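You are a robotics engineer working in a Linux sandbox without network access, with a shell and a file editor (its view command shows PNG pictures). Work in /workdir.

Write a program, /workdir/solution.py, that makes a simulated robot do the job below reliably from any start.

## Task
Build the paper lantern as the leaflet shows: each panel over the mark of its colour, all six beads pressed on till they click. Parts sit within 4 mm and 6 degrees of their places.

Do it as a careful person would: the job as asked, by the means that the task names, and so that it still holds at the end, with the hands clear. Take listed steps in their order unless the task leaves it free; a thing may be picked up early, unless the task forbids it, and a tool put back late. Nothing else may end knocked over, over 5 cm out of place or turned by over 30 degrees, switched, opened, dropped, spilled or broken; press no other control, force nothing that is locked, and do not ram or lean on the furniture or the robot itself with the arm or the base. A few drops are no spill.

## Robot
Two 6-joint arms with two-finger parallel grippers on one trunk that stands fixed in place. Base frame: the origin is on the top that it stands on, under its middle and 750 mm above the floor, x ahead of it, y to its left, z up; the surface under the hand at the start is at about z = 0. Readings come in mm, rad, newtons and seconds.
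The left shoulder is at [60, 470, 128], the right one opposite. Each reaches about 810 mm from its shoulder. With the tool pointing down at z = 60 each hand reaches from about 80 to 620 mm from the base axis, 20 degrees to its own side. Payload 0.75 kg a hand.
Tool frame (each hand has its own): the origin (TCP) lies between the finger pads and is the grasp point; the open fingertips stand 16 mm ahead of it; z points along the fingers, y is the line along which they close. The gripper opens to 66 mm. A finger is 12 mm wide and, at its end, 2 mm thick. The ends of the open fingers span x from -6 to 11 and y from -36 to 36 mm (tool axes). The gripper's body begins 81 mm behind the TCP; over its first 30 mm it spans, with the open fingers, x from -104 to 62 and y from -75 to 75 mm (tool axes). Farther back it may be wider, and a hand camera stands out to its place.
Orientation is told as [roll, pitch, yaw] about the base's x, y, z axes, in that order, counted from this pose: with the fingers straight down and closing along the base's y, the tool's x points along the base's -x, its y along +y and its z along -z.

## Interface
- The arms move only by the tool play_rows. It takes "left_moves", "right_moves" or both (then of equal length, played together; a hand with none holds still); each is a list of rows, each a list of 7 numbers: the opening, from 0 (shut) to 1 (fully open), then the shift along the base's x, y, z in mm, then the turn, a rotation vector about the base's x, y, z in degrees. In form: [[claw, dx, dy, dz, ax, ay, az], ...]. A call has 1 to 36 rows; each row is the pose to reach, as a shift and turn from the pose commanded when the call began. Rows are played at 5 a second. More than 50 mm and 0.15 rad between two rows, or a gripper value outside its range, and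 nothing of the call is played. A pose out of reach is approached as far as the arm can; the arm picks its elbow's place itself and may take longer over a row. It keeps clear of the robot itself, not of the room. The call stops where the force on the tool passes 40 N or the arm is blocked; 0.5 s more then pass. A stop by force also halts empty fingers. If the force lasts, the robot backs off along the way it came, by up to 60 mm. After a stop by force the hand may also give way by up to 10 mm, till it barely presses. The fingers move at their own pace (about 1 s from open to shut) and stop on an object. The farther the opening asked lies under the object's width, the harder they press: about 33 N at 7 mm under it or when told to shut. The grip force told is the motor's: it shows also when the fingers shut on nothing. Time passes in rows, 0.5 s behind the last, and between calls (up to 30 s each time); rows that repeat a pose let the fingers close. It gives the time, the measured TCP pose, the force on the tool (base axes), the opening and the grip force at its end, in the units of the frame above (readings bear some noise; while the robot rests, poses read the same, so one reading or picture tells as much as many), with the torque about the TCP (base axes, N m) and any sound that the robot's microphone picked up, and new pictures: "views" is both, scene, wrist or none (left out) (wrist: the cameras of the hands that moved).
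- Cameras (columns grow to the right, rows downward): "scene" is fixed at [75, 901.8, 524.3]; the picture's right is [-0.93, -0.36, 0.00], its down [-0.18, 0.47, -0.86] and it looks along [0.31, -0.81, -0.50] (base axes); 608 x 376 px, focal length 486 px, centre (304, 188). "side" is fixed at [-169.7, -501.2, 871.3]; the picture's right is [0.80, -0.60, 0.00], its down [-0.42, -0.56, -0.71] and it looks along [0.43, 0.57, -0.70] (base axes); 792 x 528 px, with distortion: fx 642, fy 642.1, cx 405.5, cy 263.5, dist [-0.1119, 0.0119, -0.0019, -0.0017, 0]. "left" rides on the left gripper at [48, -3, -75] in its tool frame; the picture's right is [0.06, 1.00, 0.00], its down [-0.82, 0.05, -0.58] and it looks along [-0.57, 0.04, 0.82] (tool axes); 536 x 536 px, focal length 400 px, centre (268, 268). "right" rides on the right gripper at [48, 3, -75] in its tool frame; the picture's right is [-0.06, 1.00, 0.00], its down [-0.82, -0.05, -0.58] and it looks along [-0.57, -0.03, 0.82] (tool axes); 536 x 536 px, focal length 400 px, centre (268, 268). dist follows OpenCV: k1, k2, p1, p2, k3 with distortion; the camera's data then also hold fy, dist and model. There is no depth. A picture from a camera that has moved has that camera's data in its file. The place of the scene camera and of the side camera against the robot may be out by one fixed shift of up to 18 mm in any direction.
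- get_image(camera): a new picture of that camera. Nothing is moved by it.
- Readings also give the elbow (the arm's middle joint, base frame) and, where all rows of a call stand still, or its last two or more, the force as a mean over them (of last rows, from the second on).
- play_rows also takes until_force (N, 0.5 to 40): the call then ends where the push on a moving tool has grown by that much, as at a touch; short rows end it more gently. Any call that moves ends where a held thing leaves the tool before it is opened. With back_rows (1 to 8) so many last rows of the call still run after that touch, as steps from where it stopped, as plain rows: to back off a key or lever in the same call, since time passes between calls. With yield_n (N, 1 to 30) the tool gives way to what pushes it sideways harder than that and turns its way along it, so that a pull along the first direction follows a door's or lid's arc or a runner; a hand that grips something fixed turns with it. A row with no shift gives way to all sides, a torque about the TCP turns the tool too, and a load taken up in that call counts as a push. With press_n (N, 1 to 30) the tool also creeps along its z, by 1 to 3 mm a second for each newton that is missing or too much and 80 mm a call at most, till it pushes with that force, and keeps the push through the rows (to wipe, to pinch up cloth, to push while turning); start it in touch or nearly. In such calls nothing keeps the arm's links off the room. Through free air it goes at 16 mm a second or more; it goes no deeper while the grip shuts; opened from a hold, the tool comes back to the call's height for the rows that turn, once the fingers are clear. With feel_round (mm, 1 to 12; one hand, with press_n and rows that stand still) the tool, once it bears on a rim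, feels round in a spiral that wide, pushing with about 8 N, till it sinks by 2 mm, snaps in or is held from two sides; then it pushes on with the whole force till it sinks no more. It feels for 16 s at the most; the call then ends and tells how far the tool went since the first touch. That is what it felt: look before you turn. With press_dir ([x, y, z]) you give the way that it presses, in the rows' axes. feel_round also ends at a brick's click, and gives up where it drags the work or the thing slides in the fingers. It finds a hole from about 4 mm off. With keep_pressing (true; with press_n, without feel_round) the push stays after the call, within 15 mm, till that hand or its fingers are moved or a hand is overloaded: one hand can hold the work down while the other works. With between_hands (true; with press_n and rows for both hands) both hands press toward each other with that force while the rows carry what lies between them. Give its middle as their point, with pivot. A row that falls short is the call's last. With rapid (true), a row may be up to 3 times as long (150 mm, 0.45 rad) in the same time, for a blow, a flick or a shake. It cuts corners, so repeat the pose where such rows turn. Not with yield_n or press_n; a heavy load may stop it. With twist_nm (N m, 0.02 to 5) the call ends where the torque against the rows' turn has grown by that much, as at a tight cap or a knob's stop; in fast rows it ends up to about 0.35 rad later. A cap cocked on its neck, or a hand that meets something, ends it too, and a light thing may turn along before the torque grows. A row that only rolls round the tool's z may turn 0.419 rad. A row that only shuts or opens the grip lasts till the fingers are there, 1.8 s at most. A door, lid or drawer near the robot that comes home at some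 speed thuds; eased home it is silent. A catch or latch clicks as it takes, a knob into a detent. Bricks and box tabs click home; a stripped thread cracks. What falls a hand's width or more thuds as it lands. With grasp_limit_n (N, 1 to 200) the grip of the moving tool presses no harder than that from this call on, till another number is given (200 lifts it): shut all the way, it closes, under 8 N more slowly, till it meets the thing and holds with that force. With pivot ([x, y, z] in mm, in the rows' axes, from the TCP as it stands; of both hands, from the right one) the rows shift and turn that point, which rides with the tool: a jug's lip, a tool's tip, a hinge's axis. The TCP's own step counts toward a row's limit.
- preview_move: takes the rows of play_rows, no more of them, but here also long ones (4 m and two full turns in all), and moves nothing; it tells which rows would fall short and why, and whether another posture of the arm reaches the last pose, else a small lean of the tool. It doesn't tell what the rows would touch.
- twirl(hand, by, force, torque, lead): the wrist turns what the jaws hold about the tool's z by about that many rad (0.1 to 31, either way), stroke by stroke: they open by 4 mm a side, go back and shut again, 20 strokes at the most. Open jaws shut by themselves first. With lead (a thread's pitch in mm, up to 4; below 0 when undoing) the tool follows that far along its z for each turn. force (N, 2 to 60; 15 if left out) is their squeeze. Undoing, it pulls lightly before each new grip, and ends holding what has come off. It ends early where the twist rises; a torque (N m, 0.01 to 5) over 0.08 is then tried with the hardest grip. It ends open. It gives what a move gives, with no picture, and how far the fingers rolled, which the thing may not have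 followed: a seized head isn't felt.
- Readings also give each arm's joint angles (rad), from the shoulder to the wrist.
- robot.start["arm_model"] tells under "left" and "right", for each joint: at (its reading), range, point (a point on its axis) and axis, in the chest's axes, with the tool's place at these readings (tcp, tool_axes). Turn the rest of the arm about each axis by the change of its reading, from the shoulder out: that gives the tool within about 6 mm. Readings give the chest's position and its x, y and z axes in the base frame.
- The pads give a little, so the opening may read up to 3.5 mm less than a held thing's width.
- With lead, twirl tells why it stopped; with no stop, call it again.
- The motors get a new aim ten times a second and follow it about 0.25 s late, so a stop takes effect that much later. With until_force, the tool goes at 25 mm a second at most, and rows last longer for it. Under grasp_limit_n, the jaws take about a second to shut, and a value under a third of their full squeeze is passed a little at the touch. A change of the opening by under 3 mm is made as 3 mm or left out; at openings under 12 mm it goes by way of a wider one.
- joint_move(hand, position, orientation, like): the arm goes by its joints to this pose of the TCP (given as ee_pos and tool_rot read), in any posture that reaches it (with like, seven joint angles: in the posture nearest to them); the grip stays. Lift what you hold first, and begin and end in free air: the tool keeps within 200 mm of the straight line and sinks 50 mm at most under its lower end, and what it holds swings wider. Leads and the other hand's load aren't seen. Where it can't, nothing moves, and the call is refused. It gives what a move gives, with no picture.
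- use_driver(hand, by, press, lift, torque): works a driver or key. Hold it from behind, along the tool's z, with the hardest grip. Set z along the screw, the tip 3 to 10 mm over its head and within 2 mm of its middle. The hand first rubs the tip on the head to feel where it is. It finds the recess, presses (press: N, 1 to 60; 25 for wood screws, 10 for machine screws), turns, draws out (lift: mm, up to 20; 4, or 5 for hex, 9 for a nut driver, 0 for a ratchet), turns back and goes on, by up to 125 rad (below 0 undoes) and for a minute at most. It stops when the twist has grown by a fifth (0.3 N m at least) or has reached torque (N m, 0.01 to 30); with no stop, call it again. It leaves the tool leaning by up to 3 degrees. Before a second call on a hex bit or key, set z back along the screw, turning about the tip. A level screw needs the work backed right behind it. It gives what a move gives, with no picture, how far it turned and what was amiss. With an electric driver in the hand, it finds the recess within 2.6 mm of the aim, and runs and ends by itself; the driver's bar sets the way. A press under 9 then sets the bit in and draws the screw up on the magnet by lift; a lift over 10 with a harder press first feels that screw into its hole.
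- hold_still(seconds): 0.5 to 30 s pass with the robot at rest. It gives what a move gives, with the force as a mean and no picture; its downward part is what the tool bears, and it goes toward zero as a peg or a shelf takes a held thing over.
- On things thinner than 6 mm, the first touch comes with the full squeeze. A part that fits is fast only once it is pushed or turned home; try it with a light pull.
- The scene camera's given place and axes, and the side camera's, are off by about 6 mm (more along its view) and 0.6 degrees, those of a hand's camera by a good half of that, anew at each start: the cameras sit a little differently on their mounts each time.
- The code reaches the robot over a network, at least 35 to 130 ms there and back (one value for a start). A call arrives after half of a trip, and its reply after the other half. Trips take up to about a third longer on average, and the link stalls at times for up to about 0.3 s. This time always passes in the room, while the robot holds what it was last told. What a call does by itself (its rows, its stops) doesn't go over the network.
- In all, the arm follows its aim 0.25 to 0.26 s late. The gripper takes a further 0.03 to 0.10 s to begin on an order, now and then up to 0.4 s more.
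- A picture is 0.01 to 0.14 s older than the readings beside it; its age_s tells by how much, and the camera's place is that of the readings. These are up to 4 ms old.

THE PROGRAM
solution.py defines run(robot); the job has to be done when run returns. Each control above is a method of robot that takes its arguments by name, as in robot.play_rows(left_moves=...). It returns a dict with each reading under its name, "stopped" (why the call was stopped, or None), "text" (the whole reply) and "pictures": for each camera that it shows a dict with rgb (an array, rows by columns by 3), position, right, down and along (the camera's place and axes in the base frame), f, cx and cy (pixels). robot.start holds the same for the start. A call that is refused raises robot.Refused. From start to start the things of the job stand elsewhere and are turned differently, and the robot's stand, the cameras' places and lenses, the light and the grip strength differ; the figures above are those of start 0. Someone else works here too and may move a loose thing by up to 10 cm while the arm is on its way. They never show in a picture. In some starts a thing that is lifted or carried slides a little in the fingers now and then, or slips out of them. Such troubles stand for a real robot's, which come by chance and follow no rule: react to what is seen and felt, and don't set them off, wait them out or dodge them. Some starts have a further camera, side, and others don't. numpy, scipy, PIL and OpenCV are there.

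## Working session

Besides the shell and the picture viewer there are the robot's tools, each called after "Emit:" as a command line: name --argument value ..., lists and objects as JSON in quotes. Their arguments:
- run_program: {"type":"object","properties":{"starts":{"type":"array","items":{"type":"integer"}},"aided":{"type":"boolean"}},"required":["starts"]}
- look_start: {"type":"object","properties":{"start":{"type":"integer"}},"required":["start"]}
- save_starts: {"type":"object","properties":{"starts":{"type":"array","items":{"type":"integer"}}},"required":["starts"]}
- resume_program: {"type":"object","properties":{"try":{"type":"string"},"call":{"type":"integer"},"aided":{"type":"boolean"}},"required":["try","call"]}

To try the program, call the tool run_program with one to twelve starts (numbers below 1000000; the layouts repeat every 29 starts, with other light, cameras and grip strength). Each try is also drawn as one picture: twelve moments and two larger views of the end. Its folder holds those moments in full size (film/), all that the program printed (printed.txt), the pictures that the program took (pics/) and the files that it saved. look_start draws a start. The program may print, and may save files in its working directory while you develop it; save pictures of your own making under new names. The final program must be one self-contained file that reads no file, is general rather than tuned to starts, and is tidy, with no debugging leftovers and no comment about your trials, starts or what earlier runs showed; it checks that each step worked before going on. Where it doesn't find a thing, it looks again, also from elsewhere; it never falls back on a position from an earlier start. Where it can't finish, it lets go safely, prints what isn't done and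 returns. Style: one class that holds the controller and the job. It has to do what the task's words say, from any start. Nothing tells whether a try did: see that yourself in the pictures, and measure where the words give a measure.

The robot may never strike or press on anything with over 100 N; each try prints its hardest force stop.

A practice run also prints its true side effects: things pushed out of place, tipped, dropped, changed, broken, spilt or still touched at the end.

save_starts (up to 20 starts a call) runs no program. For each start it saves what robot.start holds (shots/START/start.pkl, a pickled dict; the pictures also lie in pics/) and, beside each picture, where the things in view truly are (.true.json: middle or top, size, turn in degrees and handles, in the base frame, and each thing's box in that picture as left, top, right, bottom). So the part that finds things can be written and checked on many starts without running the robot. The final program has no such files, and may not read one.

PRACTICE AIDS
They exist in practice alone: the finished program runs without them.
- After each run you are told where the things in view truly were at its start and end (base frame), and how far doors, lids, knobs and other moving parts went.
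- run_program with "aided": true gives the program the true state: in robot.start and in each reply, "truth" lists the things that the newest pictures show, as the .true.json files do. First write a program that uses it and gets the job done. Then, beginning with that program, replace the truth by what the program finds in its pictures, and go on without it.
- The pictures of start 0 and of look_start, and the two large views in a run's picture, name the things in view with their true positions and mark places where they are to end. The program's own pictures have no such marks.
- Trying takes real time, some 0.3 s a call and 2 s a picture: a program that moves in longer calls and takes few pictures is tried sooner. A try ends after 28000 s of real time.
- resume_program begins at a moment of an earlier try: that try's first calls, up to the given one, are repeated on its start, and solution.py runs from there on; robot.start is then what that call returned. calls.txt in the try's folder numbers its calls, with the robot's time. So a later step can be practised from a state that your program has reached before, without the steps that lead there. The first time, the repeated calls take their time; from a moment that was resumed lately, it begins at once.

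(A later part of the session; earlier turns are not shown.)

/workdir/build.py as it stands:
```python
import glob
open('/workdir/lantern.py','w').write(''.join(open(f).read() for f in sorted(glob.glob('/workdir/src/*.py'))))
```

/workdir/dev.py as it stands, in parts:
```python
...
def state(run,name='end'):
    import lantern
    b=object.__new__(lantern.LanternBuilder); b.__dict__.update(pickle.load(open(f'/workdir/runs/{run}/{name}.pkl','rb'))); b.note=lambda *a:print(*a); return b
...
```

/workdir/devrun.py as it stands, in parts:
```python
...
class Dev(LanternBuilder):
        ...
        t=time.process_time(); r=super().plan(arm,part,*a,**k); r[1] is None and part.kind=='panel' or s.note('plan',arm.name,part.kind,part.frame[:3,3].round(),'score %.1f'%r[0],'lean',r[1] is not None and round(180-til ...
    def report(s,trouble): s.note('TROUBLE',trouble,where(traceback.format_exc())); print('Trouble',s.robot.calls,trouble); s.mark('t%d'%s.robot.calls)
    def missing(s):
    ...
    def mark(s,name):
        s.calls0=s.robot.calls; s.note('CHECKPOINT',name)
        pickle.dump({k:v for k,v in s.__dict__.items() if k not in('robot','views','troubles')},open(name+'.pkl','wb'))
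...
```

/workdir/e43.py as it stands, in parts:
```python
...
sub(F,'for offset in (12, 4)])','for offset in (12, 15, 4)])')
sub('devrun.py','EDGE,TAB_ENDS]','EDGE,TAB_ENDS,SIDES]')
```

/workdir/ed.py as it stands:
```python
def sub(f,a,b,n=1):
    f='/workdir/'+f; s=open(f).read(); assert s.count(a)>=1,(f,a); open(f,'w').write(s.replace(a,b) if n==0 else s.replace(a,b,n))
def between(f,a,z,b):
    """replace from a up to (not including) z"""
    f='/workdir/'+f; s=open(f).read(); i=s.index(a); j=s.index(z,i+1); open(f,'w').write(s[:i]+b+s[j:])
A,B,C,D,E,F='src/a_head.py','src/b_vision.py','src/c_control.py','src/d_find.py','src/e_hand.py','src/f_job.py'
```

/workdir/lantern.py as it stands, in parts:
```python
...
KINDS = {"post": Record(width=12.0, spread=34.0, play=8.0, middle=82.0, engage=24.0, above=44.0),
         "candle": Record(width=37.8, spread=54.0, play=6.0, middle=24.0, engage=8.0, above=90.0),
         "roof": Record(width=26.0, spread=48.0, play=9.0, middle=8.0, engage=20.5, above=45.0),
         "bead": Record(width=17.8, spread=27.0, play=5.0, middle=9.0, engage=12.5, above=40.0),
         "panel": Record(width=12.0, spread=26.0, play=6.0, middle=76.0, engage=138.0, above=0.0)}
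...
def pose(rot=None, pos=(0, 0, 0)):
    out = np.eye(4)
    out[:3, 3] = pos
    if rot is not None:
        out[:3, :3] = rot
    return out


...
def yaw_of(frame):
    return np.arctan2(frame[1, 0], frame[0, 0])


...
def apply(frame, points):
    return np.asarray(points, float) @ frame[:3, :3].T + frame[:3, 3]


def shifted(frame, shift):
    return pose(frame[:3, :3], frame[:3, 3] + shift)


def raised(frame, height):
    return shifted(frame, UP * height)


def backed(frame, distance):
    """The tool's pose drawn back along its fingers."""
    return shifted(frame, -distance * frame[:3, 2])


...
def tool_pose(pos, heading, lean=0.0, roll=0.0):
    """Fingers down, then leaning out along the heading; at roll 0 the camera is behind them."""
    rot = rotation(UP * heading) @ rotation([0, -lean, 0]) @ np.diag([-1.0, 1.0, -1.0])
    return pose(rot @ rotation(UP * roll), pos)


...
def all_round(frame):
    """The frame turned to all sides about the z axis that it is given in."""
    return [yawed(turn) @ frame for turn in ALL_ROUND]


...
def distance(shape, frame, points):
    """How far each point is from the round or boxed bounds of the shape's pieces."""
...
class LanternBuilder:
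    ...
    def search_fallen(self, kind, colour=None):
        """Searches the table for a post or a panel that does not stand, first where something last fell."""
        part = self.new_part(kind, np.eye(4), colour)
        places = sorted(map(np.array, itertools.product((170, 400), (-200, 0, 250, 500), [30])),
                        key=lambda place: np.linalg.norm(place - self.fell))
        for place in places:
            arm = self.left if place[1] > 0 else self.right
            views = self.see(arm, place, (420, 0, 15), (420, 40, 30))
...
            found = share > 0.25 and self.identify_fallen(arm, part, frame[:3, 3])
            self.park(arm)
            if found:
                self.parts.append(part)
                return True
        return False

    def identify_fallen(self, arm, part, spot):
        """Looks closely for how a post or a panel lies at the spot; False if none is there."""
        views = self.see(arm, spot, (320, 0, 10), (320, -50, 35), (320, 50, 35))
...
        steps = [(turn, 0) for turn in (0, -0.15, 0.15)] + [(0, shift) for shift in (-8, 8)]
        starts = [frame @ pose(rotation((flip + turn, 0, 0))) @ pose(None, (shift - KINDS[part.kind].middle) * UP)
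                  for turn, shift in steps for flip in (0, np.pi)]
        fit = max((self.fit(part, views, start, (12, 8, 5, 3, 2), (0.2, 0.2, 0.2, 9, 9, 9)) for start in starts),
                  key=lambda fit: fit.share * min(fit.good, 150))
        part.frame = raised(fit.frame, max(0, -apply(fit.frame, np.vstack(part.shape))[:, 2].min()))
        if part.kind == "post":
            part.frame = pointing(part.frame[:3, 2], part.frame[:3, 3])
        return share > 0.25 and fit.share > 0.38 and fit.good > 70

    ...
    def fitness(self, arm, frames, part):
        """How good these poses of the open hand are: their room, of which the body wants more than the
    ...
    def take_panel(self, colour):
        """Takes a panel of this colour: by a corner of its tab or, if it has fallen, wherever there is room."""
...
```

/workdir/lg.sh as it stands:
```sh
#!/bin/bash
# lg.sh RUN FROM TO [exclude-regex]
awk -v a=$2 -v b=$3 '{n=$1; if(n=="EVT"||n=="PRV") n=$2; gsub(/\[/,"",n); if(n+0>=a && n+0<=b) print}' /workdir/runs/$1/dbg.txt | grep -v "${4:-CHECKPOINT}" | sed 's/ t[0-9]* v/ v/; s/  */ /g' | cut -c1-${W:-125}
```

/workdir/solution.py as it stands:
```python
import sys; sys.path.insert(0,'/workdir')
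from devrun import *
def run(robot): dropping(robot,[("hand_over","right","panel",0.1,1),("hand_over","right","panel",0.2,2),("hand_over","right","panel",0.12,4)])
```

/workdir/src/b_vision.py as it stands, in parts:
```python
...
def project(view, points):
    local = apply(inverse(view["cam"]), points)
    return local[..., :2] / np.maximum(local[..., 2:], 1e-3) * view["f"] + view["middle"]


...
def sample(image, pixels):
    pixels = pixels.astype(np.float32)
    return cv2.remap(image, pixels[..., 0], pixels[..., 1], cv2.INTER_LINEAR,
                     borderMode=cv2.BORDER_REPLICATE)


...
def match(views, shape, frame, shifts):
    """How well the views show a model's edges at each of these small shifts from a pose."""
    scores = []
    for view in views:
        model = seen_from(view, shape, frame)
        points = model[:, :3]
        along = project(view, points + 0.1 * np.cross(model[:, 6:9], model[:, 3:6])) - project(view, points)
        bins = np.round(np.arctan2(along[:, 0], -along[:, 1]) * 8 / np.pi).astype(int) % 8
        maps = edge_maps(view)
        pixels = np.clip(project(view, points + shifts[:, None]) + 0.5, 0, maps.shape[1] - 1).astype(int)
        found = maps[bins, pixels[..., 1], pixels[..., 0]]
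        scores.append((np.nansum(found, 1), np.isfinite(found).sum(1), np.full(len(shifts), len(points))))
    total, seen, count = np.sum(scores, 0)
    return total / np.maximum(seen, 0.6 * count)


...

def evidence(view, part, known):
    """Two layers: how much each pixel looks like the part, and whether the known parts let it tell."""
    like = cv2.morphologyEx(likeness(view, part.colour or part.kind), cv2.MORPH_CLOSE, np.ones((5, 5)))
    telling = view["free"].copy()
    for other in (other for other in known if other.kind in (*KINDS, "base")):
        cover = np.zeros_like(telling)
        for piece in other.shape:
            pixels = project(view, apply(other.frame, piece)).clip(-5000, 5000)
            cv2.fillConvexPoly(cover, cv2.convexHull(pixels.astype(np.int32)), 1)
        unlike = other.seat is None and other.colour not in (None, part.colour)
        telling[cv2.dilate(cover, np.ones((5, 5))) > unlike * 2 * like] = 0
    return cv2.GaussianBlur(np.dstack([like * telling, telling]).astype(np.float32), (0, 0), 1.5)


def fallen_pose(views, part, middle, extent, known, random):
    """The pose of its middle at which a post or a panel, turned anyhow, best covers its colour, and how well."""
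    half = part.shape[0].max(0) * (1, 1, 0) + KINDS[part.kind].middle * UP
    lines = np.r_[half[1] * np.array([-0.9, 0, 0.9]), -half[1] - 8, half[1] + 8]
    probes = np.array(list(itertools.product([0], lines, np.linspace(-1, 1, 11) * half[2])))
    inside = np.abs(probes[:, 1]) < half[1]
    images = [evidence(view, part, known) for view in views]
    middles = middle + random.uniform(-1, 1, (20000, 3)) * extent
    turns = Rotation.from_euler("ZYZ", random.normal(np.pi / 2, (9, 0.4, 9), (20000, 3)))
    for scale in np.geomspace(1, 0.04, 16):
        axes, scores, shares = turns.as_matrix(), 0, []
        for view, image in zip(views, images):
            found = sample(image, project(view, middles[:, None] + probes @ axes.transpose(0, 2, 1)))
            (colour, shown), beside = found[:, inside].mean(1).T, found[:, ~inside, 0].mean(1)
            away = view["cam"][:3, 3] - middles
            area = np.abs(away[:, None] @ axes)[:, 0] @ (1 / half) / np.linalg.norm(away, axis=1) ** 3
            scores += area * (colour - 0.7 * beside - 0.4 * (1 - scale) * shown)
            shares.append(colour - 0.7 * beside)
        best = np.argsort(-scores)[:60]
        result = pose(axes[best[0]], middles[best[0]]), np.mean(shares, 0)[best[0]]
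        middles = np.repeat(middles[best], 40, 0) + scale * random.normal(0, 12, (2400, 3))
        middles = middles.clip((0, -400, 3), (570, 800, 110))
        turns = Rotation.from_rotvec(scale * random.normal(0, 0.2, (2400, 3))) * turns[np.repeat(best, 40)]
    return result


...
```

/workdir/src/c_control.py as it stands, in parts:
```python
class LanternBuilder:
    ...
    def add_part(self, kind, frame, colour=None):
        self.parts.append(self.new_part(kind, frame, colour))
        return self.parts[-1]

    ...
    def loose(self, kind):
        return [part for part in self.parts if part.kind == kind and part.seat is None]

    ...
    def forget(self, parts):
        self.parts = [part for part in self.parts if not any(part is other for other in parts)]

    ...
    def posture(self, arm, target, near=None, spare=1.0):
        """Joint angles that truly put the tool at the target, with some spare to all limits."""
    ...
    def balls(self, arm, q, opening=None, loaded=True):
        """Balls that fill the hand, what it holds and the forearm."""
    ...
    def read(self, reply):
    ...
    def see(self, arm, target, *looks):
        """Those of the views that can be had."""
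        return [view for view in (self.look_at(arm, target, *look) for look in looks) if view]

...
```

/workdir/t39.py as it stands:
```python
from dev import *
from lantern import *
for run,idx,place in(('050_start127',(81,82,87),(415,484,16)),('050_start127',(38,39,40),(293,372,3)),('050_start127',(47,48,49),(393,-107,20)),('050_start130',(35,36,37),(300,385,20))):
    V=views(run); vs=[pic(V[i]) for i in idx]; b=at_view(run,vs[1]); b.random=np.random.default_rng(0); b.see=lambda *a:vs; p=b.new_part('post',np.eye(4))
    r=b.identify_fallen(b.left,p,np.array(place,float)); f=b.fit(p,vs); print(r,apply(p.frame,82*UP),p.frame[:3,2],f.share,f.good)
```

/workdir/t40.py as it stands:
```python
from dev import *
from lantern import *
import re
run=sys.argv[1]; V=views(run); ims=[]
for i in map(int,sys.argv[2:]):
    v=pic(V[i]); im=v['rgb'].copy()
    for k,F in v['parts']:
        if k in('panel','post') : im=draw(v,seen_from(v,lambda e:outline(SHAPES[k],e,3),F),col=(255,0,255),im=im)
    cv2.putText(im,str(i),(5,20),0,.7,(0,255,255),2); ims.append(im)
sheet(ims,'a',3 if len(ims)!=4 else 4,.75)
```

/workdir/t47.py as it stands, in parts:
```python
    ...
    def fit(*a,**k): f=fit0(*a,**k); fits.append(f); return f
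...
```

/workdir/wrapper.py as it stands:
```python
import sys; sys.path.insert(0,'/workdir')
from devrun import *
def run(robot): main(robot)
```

View /workdir/v/a.png

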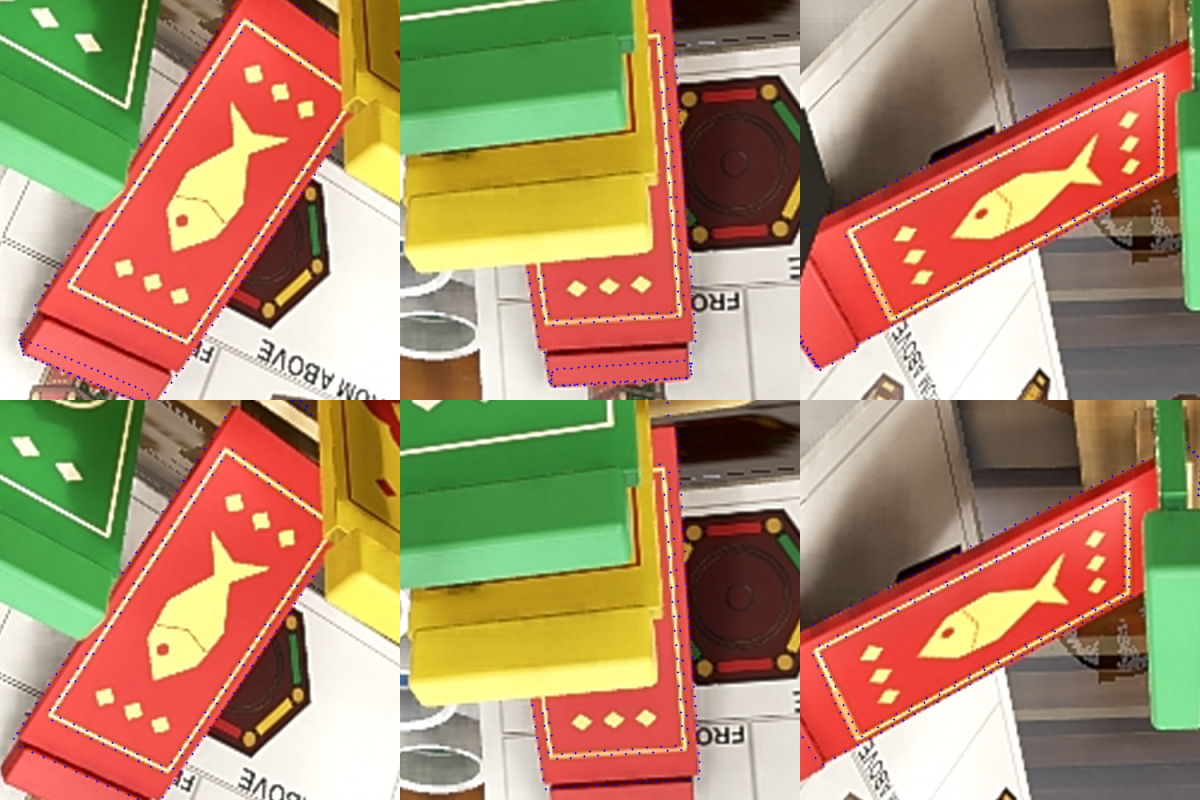

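```bash
cd /workdir && cat > e45.py <<'E'
from ed import *
sub(B,'def fallen_pose(views, part, middle, extent, known, random):','''def ends_shown(views, part, frame):
    """From -1 to 1: how much more the views look like a post or a panel just within its ends than just beyond."""
    length, half = 2 * KINDS[part.kind].middle, part.shape[0][:, 1].max()
    places = apply(frame, [(0, y * half, z) for z in (6, length - 6, -7, length + 7) for y in (-0.6, 0, 0.6)])
    found = np.array([sample(view["evidence"], project(view, places)[None])[0, :, 0] for view in views])
    return found[:, :6].mean() - found[:, 6:].mean()


def fallen_pose(views, part, middle, extent, random):''')
sub(B,'''    images = [evidence(view, part, known) for view in views]
''','')
sub(B,'''        for view, image in zip(views, images):
            found = sample(image, project(''','''        for view in views:
            found = sample(view["evidence"], project(''')
sub(B,'def evidence(view, part, known):\n    """Two layers: how much each pixel looks like the part, and whether the known parts let it tell."""','def with_evidence(view, part, known):\n    """The view with two more layers: how much each pixel looks like the part, and whether it could show it."""')
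sub(B,'''    return cv2.GaussianBlur(np.dstack([like * telling, telling]).astype(np.float32), (0, 0), 1.5)''','''    return {**view, "evidence": cv2.GaussianBlur(np.dstack([like * telling, telling]).astype(np.float32), (0, 0), 1.5)}''')
sub(D,'''            views = self.see(arm, place, (420, 0, 15), (420, 40, 30))
            frame, share = fallen_pose(views, part, place, (170, 170, 25), self.parts, self.random)''','''            views = [with_evidence(view, part, self.parts) for view in self.see(arm, place, (420, 0, 15), (420, 40, 30))]
            frame, share = fallen_pose(views, part, place, (170, 170, 25), self.random)''')
sub(D,'''        views = self.see(arm, spot, (320, 0, 10), (320, -50, 35), (320, 50, 35))
        frame, share = fallen_pose(views, part, spot, (50, 50, 30), self.parts, self.random)''','''        views = [with_evidence(view, part, self.parts)
                 for view in self.see(arm, spot, (320, 0, 10), (320, -50, 35), (320, 50, 35))]
        frame, share = fallen_pose(views, part, spot, (50, 50, 30), self.random)''')
sub(D,'key=lambda fit: fit.share * min(fit.good, 150))','key=lambda fit: fit.share * min(fit.good / 150, 1) + 0.15 * ends_shown(views, part, fit.frame))')
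E
python3 e45.py && python3 build.py && python3 t47.py && python3 t39.py && cat > t48.py <<'E'
from fake import *
b=state('054_start127','t663'); b.robot=Record(preview_move=lambda **k:{'text':''}); b.allowed=lambda *a,**k:True; b.random=np.random.default_rng(0); b.failures=0
F=pose(np.c_[(0.53,0,-0.85),(0,1,0),(0.85,0,0.53)]); F=pose(Rotation.from_matrix(F[:3,:3]).as_matrix()); F=shifted(F,np.array((549,-35,77))-76*F[:3,2])
b.add_part('panel',F,'red'); b.take=lambda arm,p,g,*a:print('take',arm.name,p.pinch,g)
b.take_panel('red')
b.forget([p for p in b.loose('panel') if p.colour!='red']); b.take_panel('red')
E
python3 t48.py
```

```text
054_start127 True [549. -35.  77.] [ 0.85 -0.    0.53] [([544.0, -36.0, 78.0], 58)] | best same 0.76 flip 0.75
044_start119 True [414.  31.   9.] [-0.1   0.99 -0.01] [([413.0, 27.0, 8.0], 90)] | best same 0.51 flip 0.40
044_start123 True [ 378. -194.   36.] [ 0.56 -0.83  0.  ] [([377.0, -191.0, 39.0], 90)] | best same 0.63 flip 0.33
044_start126 False [369.  16.  57.] [ 0.03  0.98 -0.2 ] [([374.0, 10.0, 42.0], 101)] | best same 0.26 flip 0.23
048_start126 True [ 338. -181.   25.] [ 0.5  -0.87  0.01] [([345.0, -183.0, 26.0], 90)] | best same 0.64 flip 0.49
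053_start130 True [ 350. -258.    9.] [-0.35 -0.93 -0.03] [([348.0, -258.0, 9.0], 92)] | best same 0.60 flip 0.59
053_start130 True [ 349. -103.   31.] [ 0.75 -0.59  0.31] [([349.0, -104.0, 32.0], 73)] | best same 0.53 flip 0.40
051_start126 True [ 341. -173.   26.] [ 0.15 -0.99  0.01] [([348.0, -176.0, 26.0], 90)] | best same 0.65 flip 0.50
051_start126 True [122.  51.   9.] [-0.73  0.68 -0.04] [([128.0, 48.0, 8.0], 92)] | best same 0.54 flip 0.37
051_start126 True [ 95. -58.   9.] [-1.   -0.08 -0.03] [([128.0, 48.0, 8.0], 92), ([101.0, -62.0, 8.0], 92)] | best same 0.66 flip 0.48
True [419.78 488.47  15.25] [ 0.72  0.69 -0.05] 0.48385492395871793 130.64082946885384
False [291.9  377.36  43.91] [-0.37  0.79  0.48] 0.15093306880011986 55.54336931844411
False [393.3  -81.79  12.92] [-0.01  1.   -0.01] 0.34921060085690786 149.81134776761348
True [314.45 391.24  17.52] [ 0.92  0.38 -0.06] 0.4734360884244684 127.35430778618199
take left namespace(width=12.0, spread=26.0, play=6.0, middle=76.0, engage=138.0, above=0.0) None
take right namespace(width=61.0, spread=66.0, play=8.0) [[ 0.26  0.    0.97 -8.69]
 [ 0.    1.    0.    0.  ]
 [-0.97  0.    0.26 22.67]
 [ 0.    0.    0.    1.  ]]
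```

```bash
cd /workdir && python3 - <<'E'
s=open('devrun.py').read()
s=s.replace("s.mark('t%d'%s.robot.calls)","s.mark('t%d'%s.robot.calls); s.failures+=4*(s.failures>=4)")
open('devrun.py','w').write(s)
E
cp wrapper.py solution.py; timeout 560 python3 t8.py 15 | tail -3
```

```text
rearranged bead 90 -> 0 cpu 2
The lantern is built.
rows/5 1108 cpu 63
```

Emit:
run_program --starts '[131,134,135,136]' --aided true

```text
start 131: the program ran to its end; ended at 1337 s after 725 calls; force stops 0; side effects: none; picture: runs/055_start131/film.png
truly, at the start (base frame, mm): lantern base middle [273.0, 176.0, 20.0], turned -92.0 degrees; bamboo post middle [470.0, 505.0, 90.0], turned -90.0 degrees; bamboo post middle [470.0, 430.0, 90.0], turned -90.0 degrees; bamboo post middle [470.0, 355.0, 90.0], turned -90.0 degrees; bamboo post middle [410.0, 505.0, 90.0], turned -90.0 degrees; bamboo post middle [410.0, 430.0, 90.0], turned -90.0 degrees; bamboo post middle [410.0, 355.0, 90.0], turned -90.0 degrees; battery candle middle [206.0, 359.0, 42.0], turned -107.0 degrees; lantern roof middle [231.0, -175.0, 30.0], turned 66.0 degrees; red lantern panel middle [473.0, -77.0, 84.0], turned -98.0 degrees; yellow lantern panel middle [427.0, -71.0, 84.0], turned -98.0 degrees; green lantern panel middle [382.0, -64.0, 84.0], turned -98.0 degrees; red lantern panel middle [415.0, -160.0, 84.0], turned -98.0 degrees; yellow lantern panel middle [369.0, -154.0, 84.0], turned -98.0 degrees; green lantern panel middle [460.0, -166.0, 84.0], turned -98.0 degrees; gold bead middle [389.0, 563.0, 10.0], turned -31.0 degrees
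truly, at the end (base frame, mm): lantern base middle [273.0, 176.0, 20.0], turned -92.0 degrees; bamboo post middle [204.0, 220.0, 90.0], turned -162.0 degrees; bamboo post middle [201.0, 138.0, 90.0], turned -162.0 degrees; bamboo post middle [270.0, 95.0, 90.0], turned -162.0 degrees; bamboo post middle [276.0, 259.0, 90.0], turned -142.0 degrees; bamboo post middle [346.0, 215.0, 90.0], turned -142.0 degrees; bamboo post middle [343.0, 133.0, 90.0], turned -121.0 degrees; battery candle middle [274.0, 176.0, 66.0], turned -104.0 degrees; lantern roof middle [273.0, 177.0, 174.0], turned 88.0 degrees; red lantern panel middle [202.0, 179.0, 100.0], turned -92.0 degrees; yellow lantern panel middle [312.0, 237.0, 100.0], turned -32.0 degrees; green lantern panel middle [306.0, 114.0, 100.0], turned 28.0 degrees; red lantern panel middle [344.0, 173.0, 100.0], turned -92.0 degrees; yellow lantern panel middle [236.0, 116.0, 100.0], turned -31.0 degrees; green lantern panel middle [239.0, 240.0, 100.0], turned 28.0 degrees; gold bead middle [204.0, 221.0, 170.0], turned -113.0 degrees
The lantern is built.

start 134: the program ran to its end; ended at 1496 s after 1454 calls; force stops 0; side effects: none; picture: runs/055_start134/film.png
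truly, at the start (base frame, mm): lantern base middle [240.0, 178.0, 20.0], turned 101.0 degrees; bamboo post middle [464.0, 507.0, 90.0], turned -90.0 degrees; bamboo post middle [463.0, 432.0, 90.0], turned -90.0 degrees; bamboo post middle [463.0, 357.0, 90.0], turned -90.0 degrees; bamboo post middle [404.0, 507.0, 90.0], turned -90.0 degrees; bamboo post middle [403.0, 432.0, 90.0], turned -90.0 degrees; bamboo post middle [403.0, 357.0, 90.0], turned -90.0 degrees; battery candle middle [213.0, 398.0, 42.0], turned 138.0 degrees; lantern roof middle [262.0, -93.0, 30.0], turned 5.0 degrees; red lantern panel middle [489.0, -35.0, 84.0], turned -90.0 degrees; yellow lantern panel middle [443.0, -35.0, 84.0], turned -90.0 degrees; green lantern panel middle [397.0, -35.0, 84.0], turned -90.0 degrees; red lantern panel middle [443.0, -125.0, 84.0], turned -90.0 degrees; yellow lantern panel middle [397.0, -125.0, 84.0], turned -90.0 degrees; green lantern panel middle [489.0, -125.0, 84.0], turned -90.0 degrees; gold bead middle [424.0, 470.0, 18.0], turned 121.0 degrees
truly, at the end (base frame, mm): lantern base middle [237.0, 181.0, 20.0], turned 104.0 degrees; bamboo post middle [158.0, 203.0, 90.0], turned -146.0 degrees; bamboo post middle [178.0, 124.0, 90.0], turned -164.0 degrees; bamboo post middle [316.0, 158.0, 90.0], turned -126.0 degrees; bamboo post middle [296.0, 238.0, 90.0], turned -126.0 degrees; bamboo post middle [217.0, 260.0, 90.0], turned -126.0 degrees; bamboo post middle [256.0, 101.0, 90.0], turned -120.0 degrees; battery candle middle [237.0, 182.0, 66.0], turned 18.0 degrees; lantern roof middle [237.0, 181.0, 174.0], turned 44.0 degrees; red lantern panel middle [168.0, 163.0, 100.0], turned -76.0 degrees; yellow lantern panel middle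 [257.0, 249.0, 100.0], turned -16.0 degrees; green lantern panel middle [287.0, 130.0, 100.0], turned -136.0 degrees; red lantern panel middle [305.0, 198.0, 100.0], turned -76.0 degrees; yellow lantern panel middle [218.0, 112.0, 100.0], turned -16.0 degrees; green lantern panel middle [187.0, 231.0, 100.0], turned -136.0 degrees; gold bead middle [217.0, 260.0, 170.0], turned 32.0 degrees
Trouble 546 no clear way
Trouble 733 no room to take the bead
The lantern is built.

start 135: the program ran to its end; ended at 1495 s after 1008 calls; force stops 0; side effects: none; picture: runs/055_start135/film.png
truly, at the start (base frame, mm): lantern base middle [228.0, 157.0, 20.0], turned 73.0 degrees; bamboo post middle [470.0, 505.0, 90.0], turned -90.0 degrees; bamboo post middle [470.0, 430.0, 90.0], turned -90.0 degrees; bamboo post middle [470.0, 355.0, 90.0], turned -90.0 degrees; bamboo post middle [410.0, 505.0, 90.0], turned -90.0 degrees; bamboo post middle [410.0, 430.0, 90.0], turned -90.0 degrees; bamboo post middle [410.0, 355.0, 90.0], turned -90.0 degrees; battery candle middle [342.0, 430.0, 42.0], turned 167.0 degrees; lantern roof middle [194.0, -166.0, 30.0], turned 91.0 degrees; red lantern panel middle [470.0, -57.0, 84.0], turned -88.0 degrees; yellow lantern panel middle [424.0, -58.0, 84.0], turned -88.0 degrees; green lantern panel middle [378.0, -59.0, 84.0], turned -88.0 degrees; red lantern panel middle [426.0, -148.0, 84.0], turned -88.0 degrees; yellow lantern panel middle [380.0, -149.0, 84.0], turned -88.0 degrees; green lantern panel middle [472.0, -147.0, 84.0], turned -88.0 degrees; gold bead middle [218.0, 561.0, 10.0], turned -169.0 degrees
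truly, at the end (base frame, mm): lantern base middle [228.0, 157.0, 20.0], turned 73.0 degrees; bamboo post middle [172.0, 217.0, 90.0], turned -156.0 degrees; bamboo post middle [148.0, 138.0, 90.0], turned -177.0 degrees; bamboo post middle [204.0, 78.0, 90.0], turned -154.0 degrees; bamboo post middle [252.0, 236.0, 90.0], turned -137.0 degrees; bamboo post middle [308.0, 176.0, 90.0], turned -137.0 degrees; bamboo post middle [284.0, 97.0, 90.0], turned -137.0 degrees; battery candle middle [229.0, 156.0, 66.0], turned 103.0 degrees; lantern roof middle [228.0, 157.0, 174.0], turned 133.0 degrees; red lantern panel middle [159.0, 177.0, 100.0], turned -107.0 degrees; yellow lantern panel middle [279.0, 206.0, 100.0], turned -46.0 degrees; green lantern panel middle [244.0, 88.0, 100.0], turned 14.0 degrees; red lantern panel middle [295.0, 136.0, 100.0], turned -107.0 degrees; yellow lantern panel middle [176.0, 108.0, 100.0], turned -46.0 degrees; green lantern panel middle [212.0, 227.0, 100.0], turned 13.0 degrees; gold bead middle [171.0, 217.0, 170.0], turned 65.0 degrees
Trouble 319 no room to take the bead
Trouble 360 no clear way
Trouble 492 no room to take the bead
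The lantern is built.

start 136: the program ran to its end; ended at 1341 s after 809 calls; force stops 0; side effects: none; picture: runs/055_start136/film.png
truly, at the start (base frame, mm): lantern base middle [261.0, 172.0, 20.0], turned 81.0 degrees; bamboo post middle [470.0, 505.0, 90.0], turned -90.0 degrees; bamboo post middle [470.0, 430.0, 90.0], turned -90.0 degrees; bamboo post middle [470.0, 355.0, 90.0], turned -90.0 degrees; bamboo post middle [410.0, 505.0, 90.0], turned -90.0 degrees; bamboo post middle [410.0, 430.0, 90.0], turned -90.0 degrees; bamboo post middle [410.0, 355.0, 90.0], turned -90.0 degrees; battery candle middle [210.0, 407.0, 42.0], turned 163.0 degrees; lantern roof middle [281.0, -124.0, 30.0], turned -91.0 degrees; red lantern panel middle [486.0, -84.0, 84.0], turned -91.0 degrees; yellow lantern panel middle [440.0, -82.0, 84.0], turned -91.0 degrees; green lantern panel middle [394.0, -81.0, 84.0], turned -91.0 degrees; red lantern panel middle [438.0, -172.0, 84.0], turned -91.0 degrees; yellow lantern panel middle [392.0, -171.0, 84.0], turned -91.0 degrees; green lantern panel middle [484.0, -173.0, 84.0], turned -91.0 degrees; gold bead middle [306.0, 559.0, 9.0], turned 173.0 degrees
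truly, at the end (base frame, mm): lantern base middle [261.0, 172.0, 20.0], turned 81.0 degrees; bamboo post middle [198.0, 224.0, 90.0], turned -150.0 degrees; bamboo post middle [184.0, 143.0, 90.0], turned -169.0 degrees; bamboo post middle [247.0, 91.0, 90.0], turned -145.0 degrees; bamboo post middle [274.0, 253.0, 90.0], turned -130.0 degrees; bamboo post middle [338.0, 201.0, 90.0], turned -129.0 degrees; bamboo post middle [324.0, 119.0, 90.0], turned -129.0 degrees; battery candle middle [261.0, 171.0, 66.0], turned -136.0 degrees; lantern roof middle [261.0, 172.0, 174.0], turned -100.0 degrees; red lantern panel middle [190.0, 183.0, 100.0], turned -100.0 degrees; yellow lantern panel middle [306.0, 227.0, 100.0], turned -39.0 degrees; green lantern panel middle [286.0, 106.0, 100.0], turned 21.0 degrees; red lantern panel middle [331.0, 160.0, 100.0], turned -100.0 degrees; yellow lantern panel middle [216.0, 117.0, 100.0], turned -39.0 degrees; green lantern panel middle [235.0, 238.0, 100.0], turned 21.0 degrees; gold bead middle [274.0, 253.0, 170.0], turned 3.0 degrees
The lantern is built.
```

```bash
cd /workdir; for r in 134 135; do echo == $r; W=170 ./lg.sh 055_start$r 0 2000 'settle\|PRV\|  fit\|glide\|grip\|check_hold\|verify\|hold \|slide lag\|locate\|push\|snap\|panel\|post' | grep -A200 'CHECKPOINT s08' | grep -B200 'CHECKPOINT s14' | awk '{printf "%s\n",$0}' | head -75; done
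```

```text
== 134
[261 v66] CHECKPOINT s08
[279 v69] identify bead True [182.3 343.2 8.4] tilt 86
[311 v69] plan left bead [182. 343. 8.] score -inf lean False cpu 1.9
[467 v69] plan left bead [182. 343. 8.] score -13.0 lean 80 cpu 7.2
[546 v69] TROUBLE no clear way travel:1037 < go:1043 < take:1529 < rearrange:1717 < take_upright:1728 < set_bead:1816 < build:2046
[546 v69] CHECKPOINT t546
[581 v77] identify bead True [182.1 343.7 7.3] tilt 84
[597 v77] plan left bead [182. 344. 7.] score -inf lean False cpu 1.7
[733 v77] plan left bead [182. 344. 7.] score -inf lean False cpu 6.5
[733 v77] TROUBLE no room to take the bead take:1527 < rearrange:1717 < take_upright:1728 < set_bead:1816 < build:2046
[733 v77] CHECKPOINT t733
[758 v85] identify bead True [268.3 359.3 7.1] tilt 0
[759 v85] plan left bead [268. 359. 7.] score -2.5 lean 0 cpu 1.6
[797 v90] CHECKPOINT s09
[815 v93] identify bead True [182.1 344.1 7.7] tilt 87
[835 v93] plan left bead [182. 344. 8.] score -inf lean False cpu 1.8
[962 v93] plan left bead [182. 344. 8.] score -19.2 lean 87 cpu 7.1
[985 v98] identify bead True [304.1 515.8 16.1] tilt 90
[991 v98] plan left bead [304. 516. 16.] score -8.5 lean 50 cpu 2.0
[1010 v103] identify bead True [315. 513.8 7.3] tilt 0
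[1010 v103] plan left bead [315. 514. 7.] score -2.2 lean 0 cpu 1.9
[1036 v108] CHECKPOINT s10
[1042 v111] identify bead True [344.5 371.6 7.5] tilt 0
[1042 v111] plan left bead [345. 372. 8.] score -1.8 lean 0 cpu 2.0
[1073 v116] CHECKPOINT s11
[1079 v119] identify bead True [343.2 440.9 7.5] tilt 0
[1079 v119] plan left bead [343. 441. 7.] score -1.9 lean 0 cpu 2.0
[1107 v124] CHECKPOINT s12
[1124 v128] identify bead True [202.8 515.5 6.8] tilt 0
[1164 v128] plan left bead [203. 516. 7.] score -2.8 lean 0 cpu 2.3
[1197 v133] CHECKPOINT s13
[1203 v136] identify bead True [425.3 470.1 7.2] tilt 0
[1203 v136] plan left bead [425. 470. 7.] score -3.2 lean 0 cpu 1.8
[1226 v141] CHECKPOINT s14
== 135
[218 v62] CHECKPOINT s08
[227 v65] identify bead True [248.6 342.1 8.3] tilt 0
[228 v65] plan left bead [249. 342. 8.] score -1.8 lean 0 cpu 2.3
[259 v71] CHECKPOINT s09
[275 v75] identify bead True [184.9 400. -1.2] tilt 0
[279 v75] plan left bead [185. 400. -1.] score -inf lean False cpu 0.8
[283 v75] plan left bead [185. 400. -1.] score -inf lean False cpu 1.8
[319 v75] plan left bead [185. 400. -1.] score -inf lean False cpu 7.1
[319 v75] TROUBLE no room to take the bead take:1527 < rearrange:1717 < take_upright:1728 < set_bead:1816 < build:2046
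[319 v75] CHECKPOINT t319
[351 v84] identify bead True [185.1 400.1 -0.7] tilt 0
[359 v84] plan left bead [185. 400. -1.] score -17.9 lean 10 cpu 1.0
[360 v84] TROUBLE no clear way travel:1037 < go:1043 < take:1529 < take_upright:1727 < set_bead:1816 < build:2046
[360 v84] CHECKPOINT t360
[387 v92] identify bead True [280.6 406.4 7.6] tilt 0
[388 v92] plan left bead [281. 406. 8.] score -1.8 lean 0 cpu 2.1
[424 v99] CHECKPOINT s10
[440 v103] identify bead True [184.9 400. -1.1] tilt 0
[444 v103] plan left bead [185. 400. -1.] score -inf lean False cpu 0.7
[452 v103] plan left bead [185. 400. -1.] score -inf lean False cpu 1.8
[492 v103] plan left bead [185. 400. -1.] score -inf lean False cpu 6.1
[492 v103] TROUBLE no room to take the bead take:1527 < rearrange:1717 < take_upright:1728 < set_bead:1816 < build:2046
[492 v103] CHECKPOINT t492
[524 v112] identify bead True [185. 400.1 -0.8] tilt 0
[530 v112] plan left bead [185. 400. -1.] score -inf lean False cpu 0.7
[536 v112] plan left bead [185. 400. -1.] score -inf lean False cpu 1.6
[582 v112] plan left bead [185. 400. -1.] score -25.4 lean 30 cpu 5.9
[601 v117] identify bead True [325.6 363.4 16. ] tilt 87
[601 v117] plan left bead [326. 363. 16.] score -8.0 lean 50 cpu 3.1
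[622 v122] identify bead True [326.4 353.1 7.8] tilt 0
[622 v122] plan left bead [326. 353. 8.] score -1.6 lean 0 cpu 2.1
[650 v127] CHECKPOINT s11
[656 v130] identify bead True [327.9 500.6 8.1] tilt 0
[656 v130] plan left bead [328. 501. 8.] score -1.7 lean 0 cpu 2.3
[685 v135] CHECKPOINT s12
[700 v138] identify bead True [229.9 515.8 7.8] tilt 0
[714 v138] plan left bead [230. 516. 8.] score -1.6 lean 0 cpu 2.3
[741 v143] CHECKPOINT s13
[753 v146] identify bead True [221.1 562.7 -0.6] tilt 0
[761 v146] plan left bead [221. 563. -1.] score -2.9 lean 0 cpu 1.7
[789 v151] CHECKPOINT s14
```

```bash
cd /workdir && cat fake.py | head -60; W=170 ./lg.sh 055_start135 275 362 'settle\|  fit' | cut -d' ' -f1,3- | cut -c1-120 | sed 's/[0-9.]* mm/N mm/' | uniq -c | head -40; python3 t40.py 055_start135 71 72 73 74 112 113
```

```text
"""kinematic dry run: perfect arm, no pictures (fits return the belief)"""
from dev import *
from lantern import *
import time, traceback
class Fake(LanternBuilder):
    t=0; clicks=0
    def note(s,*a): print('  ',*a)
    def send(s,arm,cmds,**k):
        s.t+=len(cmds)+3; arm.command=cmds[-1]; arm.q=cmds[-1]-arm.sag-arm.lead; arm.opening=max(arm.claw*66,s.width(arm))
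        if arm.held: arm.held.frame=s.tool(arm)@arm.hold
        return True
    def width(s,arm):
        if arm.claw>0: return 0
        tip=apply(s.tool(arm),(0,0,10)); p=min([p for p in s.parts if p.kind in KINDS],key=lambda p:distance(p.shape,p.frame,tip[None])[0]); return (arm.pinch if arm.held else p.pinch).width-1.5
    def settle(s,arm,target,*a,**k):
        q=s.posture(arm,target,arm.q,spare=0.)
        if q is None: raise RuntimeError('settle out of reach')
        arm.lead=np.zeros(6); s.send(arm,[q+arm.sag]*20); return 0
    def look(s,arm): return {'cam':s.camera(arm),'arm':arm,'q':arm.q,'f':400}
    def fit(s,part,views,frame=None,*a,**k): return Record(frame=part.frame if frame is None else frame,share=.8,good=200,looked=200)
    def push(s,*a): s.clicks+=1
    def let_bead_go(s,arm): pass
    def is_shown(s,*a): return True
    def allowed(s,arm,path,op,m=3):
        S=s.shoulder(arm)
        for q in path:
            T=s.tool(arm,q); B=apply(T,[(x,y,z) for x,y,z in [(a*39,b*75,-62) for a in(-1,1) for b in (-1,0,1)]+[(0,b*(op/2+25),14) for b in (-1,0,1)]]); r=np.hypot(*(B[:,:2]-S[:2]).T)
            if (r[B[:,2]<100]<100).any(): return False
        return True
    def identify(s,part):
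        n=len(s.see(s.left,apply(part.frame,9*UP),(150,0,12),(150,-60,42),(150,60,42)))
        if n<3: print('only',n,'views')
        return True
    def report(s,t): print('TROUBLE',t,' < '.join(reversed([l.split(' in ')[-1].strip() for l in traceback.format_exc().split('\n') if l.startswith('  File')])))
    def sight_base(s,v): return True
    def take(s,arm,p,g,*a):
        if g is None:
            c=apply(p.frame,9*UP); print('no grasp',p.kind,c.round(),'r',round(np.hypot(c[0]-60,c[1]-470)),p.frame[:3,2].round(2),sorted((round(distance(q.shape,q.frame,c[None])[0]),q.kind) for q in s.parts if q is not p)[:4])
        super().take(arm,p,g,*a)
    def rearrange(s,p): t=tilt_of(p.frame); c=time.process_time(); super().rearrange(p); print('rearranged',p.kind,round(t),'->',round(tilt_of(p.frame)),'cpu %.0f'%(time.process_time()-c))
def fake(run,name='end'):
    b=state(run,name); b.__class__=Fake; del b.note
    for p in b.parts: p.shape=SHAPES[p.kind]; p.pinch=KINDS.get(p.kind)
    for a in b.arms: a.pinch=a.held and a.held.pinch
    b.fell=np.zeros(3); b.clicks=len(b.seated('bead'))
    b.random=np.random.default_rng(0); b.colours=tuple(b.colours)
    return b
def _go(s,arm,target):
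    try: LanternBuilder.go(s,arm,target)
    except RuntimeError:
        q=s.posture(arm,target); print('GO FAIL',arm.name,s.tool(arm)[:3,3],target[:3,3],s.clearances(arm,arm.q),q is not None and s.clearances(arm,q),arm.q,q); raise
Fake.go=_go
      1 [275 identify bead True [184.9 400. -1.2] tilt 0
      1 PRV 6 short: row 4, 5, 6 (row 4: the arm would meet the robot's body; short by N mm and 0.0 
      1 PRV 6 short: row 4, 5, 6 (row 4: the arm would meet the robot's body; short by N mm and 0.0 r
      2 PRV 6 short: row 4, 5, 6 (row 4: the arm would meet the robot's body; short by N mm and 0.0 
      1 [279 plan left bead [185. 400. -1.] score -inf lean False cpu 0.8
      1 PRV 6 short: row 4, 5, 6 (row 4: the arm would meet the robot's body; short by N mm and 0.0 
      1 PRV 6 short: row 4, 5, 6 (row 4: the arm would meet the robot's body; short by N mm and 0.0 r
      2 PRV 6 short: row 4, 5, 6 (row 4: the arm would meet the robot's body; short by N mm and 0.0 
      1 [283 plan left bead [185. 400. -1.] score -inf lean False cpu 1.8
      1 PRV 6 short: row 4, 5, 6 (row 4: the arm would meet the robot's body; short by N mm and 0.0 
      1 PRV 6 short: row 4, 5, 6 (row 4: the arm would meet the robot's body; short by N mm and 0.0 r
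      3 PRV 6 short: row 4, 5, 6 (row 4: the arm would meet the robot's body; short by N mm and 0.0 
      1 PRV 6 short: row 4, 5, 6 (row 4: the arm would meet the robot's body; short by N mm and 0.0 r
      1 PRV 6 short: row 5, 6 (row 5: the arm would meet the robot's body; short by N mm and 0.0 rad;
      1 PRV 6 short: row 6 (row 6: the arm would meet the robot's body; short by N mm and 0.0 rad; n
      1 PRV 6 short: row 4, 5, 6 (row 4: the arm would meet the robot's body; short by N mm and 0.0 
      1 PRV 11 short: row 11 (row 11: the arm would meet the robot's body; short by N mm and 0.0 rad;
      1 PRV 6 short: row 4, 5, 6 (row 4: the arm would meet the robot's body; short by N mm and 0.0 
      1 PRV 11 short: row 11 (row 11: the arm would meet the robot's body; short by N mm and 0.0 rad; 
      1 PRV 6 short: row 4, 5, 6 (row 4: the arm would meet the robot's body; short by N mm and 0.0 
      1 PRV 6 short: row 4, 5, 6 (row 4: the arm would meet the robot's body; short by N mm and 0.0 r
      1 PRV 6 short: row 5, 6 (row 5: the arm would meet the robot's body; short by N mm and 0.0 rad;
      1 PRV 10 short: row 8, 9, 10 (row 8: the arm would meet the robot's body; short by N mm and 0.0
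      1 PRV 9 short: row 7, 8, 9 (row 7: the arm would meet the robot's body; short by N mm and 0.0 
      1 PRV 6 short: row 6 (row 6: the arm would meet the robot's body; short by N mm and 0.0 rad; n
      1 PRV 10 short: row 8, 9, 10 (row 8: the arm would meet the robot's body; short by N mm and 0.0
      1 PRV 9 short: row 7, 8, 9 (row 7: the arm would meet the robot's body; short by N mm and 0.0 
      1 PRV 6 short: row 4, 5, 6 (row 4: the arm would meet the robot's body; short by N mm and 0.0 
      1 PRV 7 short: row 5, 6, 7 (row 5: the arm would meet the robot's body; short by N mm and 0.0 
      1 PRV 11 short: row 11 (row 11: the arm would meet the robot's body; short by N mm and 0.0 rad;
      1 PRV 7 short: row 5, 6, 7 (row 5: the arm would meet the robot's body; short by N mm and 0.0 
      1 PRV 6 short: row 4, 5, 6 (row 4: the arm would meet the robot's body; short by N mm and 0.0 
      1 PRV 7 short: row 5, 6, 7 (row 5: the arm would meet the robot's body; short by N mm and 0.0 
      1 PRV 11 short: row 11 (row 11: the arm would meet the robot's body; short by N mm and 0.0 rad; 
      1 PRV 7 short: row 5, 6, 7 (row 5: the arm would meet the robot's body; short by N mm and 0.0 
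      1 [319 plan left bead [185. 400. -1.] score -inf lean False cpu 7.1
      1 [319 TROUBLE no room to take the bead take:1527 < rearrange:1717 < take_upright:1728 < set_bead:1816 < build:2046
      1 [319 CHECKPOINT t319
      1 [322 grip left 66.0 -> 65.9 0.1
      1 PRV 2 short: row 1, 2 (row 1: the arm would meet the robot's body; short by N mm and 0.157 ra
```

View /workdir/v/a.png

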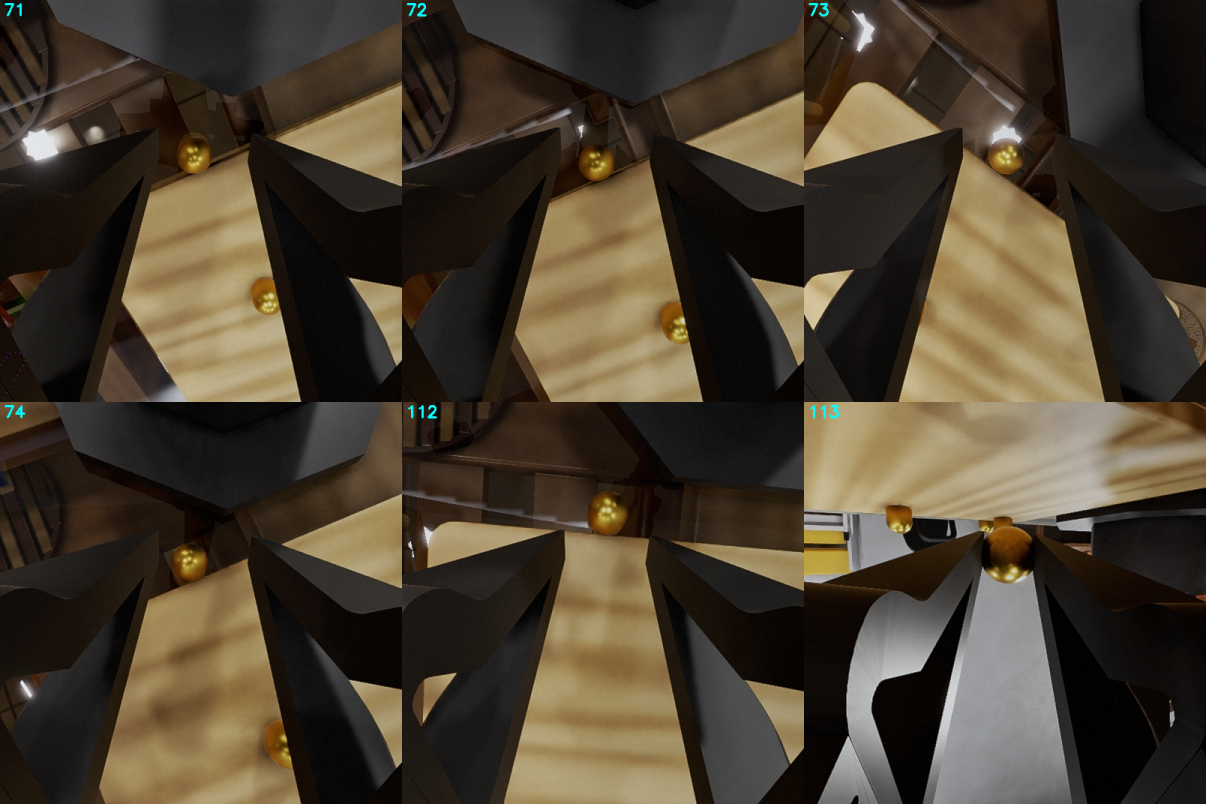

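```bash
cd /workdir && cat > t49.py <<'E'
from fake import *
import collections
def table(b,part,leans,depth,base=None):
    mid=9*UP; arm=b.left
    for lean in leans:
        row=''
        for g in all_round(backed(tool_pose(mid,0,np.radians(lean)),depth)):
            F=(part.frame if base is None else base)@g; frames=[backed(F,k) for k in (0,20,50)]; frames+=[raised(frames[-1],50)]
            s,path=b.fitness(arm,frames,part)
            if path: row+=' %3.0f'%s
            elif F[2,2]>-.2: row+='   ^'
            elif any(b.posture(arm,f) is None for f in frames): row+='   q'
            else:
                why=collections.Counter()
                for f in frames:
                    B=b.balls(arm,b.posture(arm,f),27,False)
                    for p in b.parts:
                        if p is not part and (distance(p.shape,p.frame,B[:,:3])-B[:,3]).min()<1: why[p.kind[:2]]+=1
                row+='  '+(why.most_common(1)[0][0] if why else 'tb')
        print('%4d'%lean,row)
if __name__=='__main__':
  b=fake('055_start135','t319'); part=min(b.loose('bead'),key=lambda p:np.linalg.norm(p.frame[:2,3]-(185,400))); print(part.frame[:3,3],np.degrees(yaw_of(part.frame)),b.board.frame[:3,3],b.left.limits.T)
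  print('     ',''.join('%4d'%a for a in range(0,360,15)))
  for depth in (12.5,16): print('depth',depth); table(b,part,range(-50,51,10),depth,pose(None,part.frame[:3,3]))
E
python3 t49.py
```

```text
[184.86 399.99  -1.18] -63.31559626549914 [349.72 433.45  -0.05] [[-3.05 -1.82  0.03 -3.05 -1.83 -3.05]
 [ 3.05  1.22  3.11  3.05  2.2   3.05]]
         0  15  30  45  60  75  90 105 120 135 150 165 180 195 210 225 240 255 270 285 300 315 330 345
depth 12.5
 -50   bo  bo  be  bo  bo  be  fo  fo   q   q   q   q   q  fo  fo  fo  bo  ro  po  po  po  bo  bo  bo
 -40   bo  bo  bo  bo  bo  fo  fo  fo   q   q   q   q   q  fo  fo  fo  bo  bo  ro  ro  ro  bo  bo  bo
 -30   bo  bo  bo  bo  bo  fo  fo  fo   q   q   q   q   q  fo  fo  fo  bo  bo  po  ro  po  bo  bo  bo
 -20   -5  bo  bo  bo  bo  fo  fo  fo  fo  fo   q  fo  fo  fo  fo  fo  bo  bo  bo  bo  bo  bo  bo  bo
 -10   -4  bo  bo  bo  bo  fo  fo  bo  fo  fo   q  fo  fo  bo  fo  fo  bo  bo  bo  bo  bo  bo  bo  bo
   0   -4  bo  bo  bo  bo  bo  bo  bo  bo  fo   q  fo  fo  bo  bo  bo  bo  bo  bo  bo  bo  bo  bo  bo
  10   -5  bo  fo  fo  bo  bo  bo  bo  bo  bo   q   q  -7  bo  bo  bo  bo  fo  fo  bo  bo  fo  fo  fo
  20   fo  fo  fo  fo  bo  bo  bo  bo  bo   q   q   q  -8  bo  bo  bo  bo  fo  fo  fo  bo  fo  fo  fo
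  30    q  fo  fo  fo  bo  bo  bo  bo  bo   q   q   q   q  bo  bo  bo  bo  fo  fo  fo   q   q   q   q
  40    q  fo  fo  fo  bo  bo  ro  ro  ro   q   q   q   q  bo  bo  bo  bo  fo  fo  fo   q   q   q   q
  50    q  fo  fo  fo  bo  ro  po  ro   q   q   q   q   q   q  bo  bo  bo  fo  fo  fo   q   q   q   q
depth 16
 -50   bo  bo  be  bo  bo  be  fo  fo   q   q   q   q   q  fo  fo  fo  bo  ro  po  po  po  bo  bo  bo
 -40   bo  bo  bo  bo  bo  fo  fo  fo   q   q   q   q   q  fo  fo  fo  bo  bo  ro  ro  ro  bo  bo  bo
 -30   bo  bo  bo  bo  bo  fo  fo  fo  fo   q   q   q   q  fo  fo  fo  bo  bo  po  ro  po  bo  bo  bo
 -20   -3  bo  bo  bo  bo  fo  fo  fo  fo  fo   q  fo  fo  fo  fo  fo  bo  bo  bo  bo  bo  bo  bo  bo
 -10   -3  bo  bo  bo  bo  fo  bo  bo  fo  fo   q  fo  fo  -5  bo  fo  bo  bo  bo  bo  bo  bo  bo  bo
   0   -2  bo  bo  bo  bo  bo  bo  bo  bo  fo   q  fo  fo  bo  bo  bo  bo  bo  bo  bo  bo  bo  bo  bo
  10   -4  -4  bo  fo  bo  bo  bo  bo  bo  bo   q   q  -5  bo  bo  bo  bo  fo  bo  bo  bo  fo  fo  fo
  20   fo  fo  fo  fo  bo  bo  bo  bo  bo   q   q   q  -6  bo  bo  bo  bo  fo  fo  fo  fo  fo  fo  fo
  30    q  fo  fo  fo  bo  bo  bo  bo  bo   q   q   q   q  bo  bo  bo  bo  fo  fo  fo  fo   q   q   q
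  40    q  fo  fo  fo  bo  bo  ro  ro  ro   q   q   q   q  bo  bo  bo  bo  fo  fo  fo   q   q   q   q
  50    q  fo  fo  fo  bo  ro  po  ro   q   q   q   q   q   q  bo  bo  bo  bo  fo  fo   q   q   q   q
```

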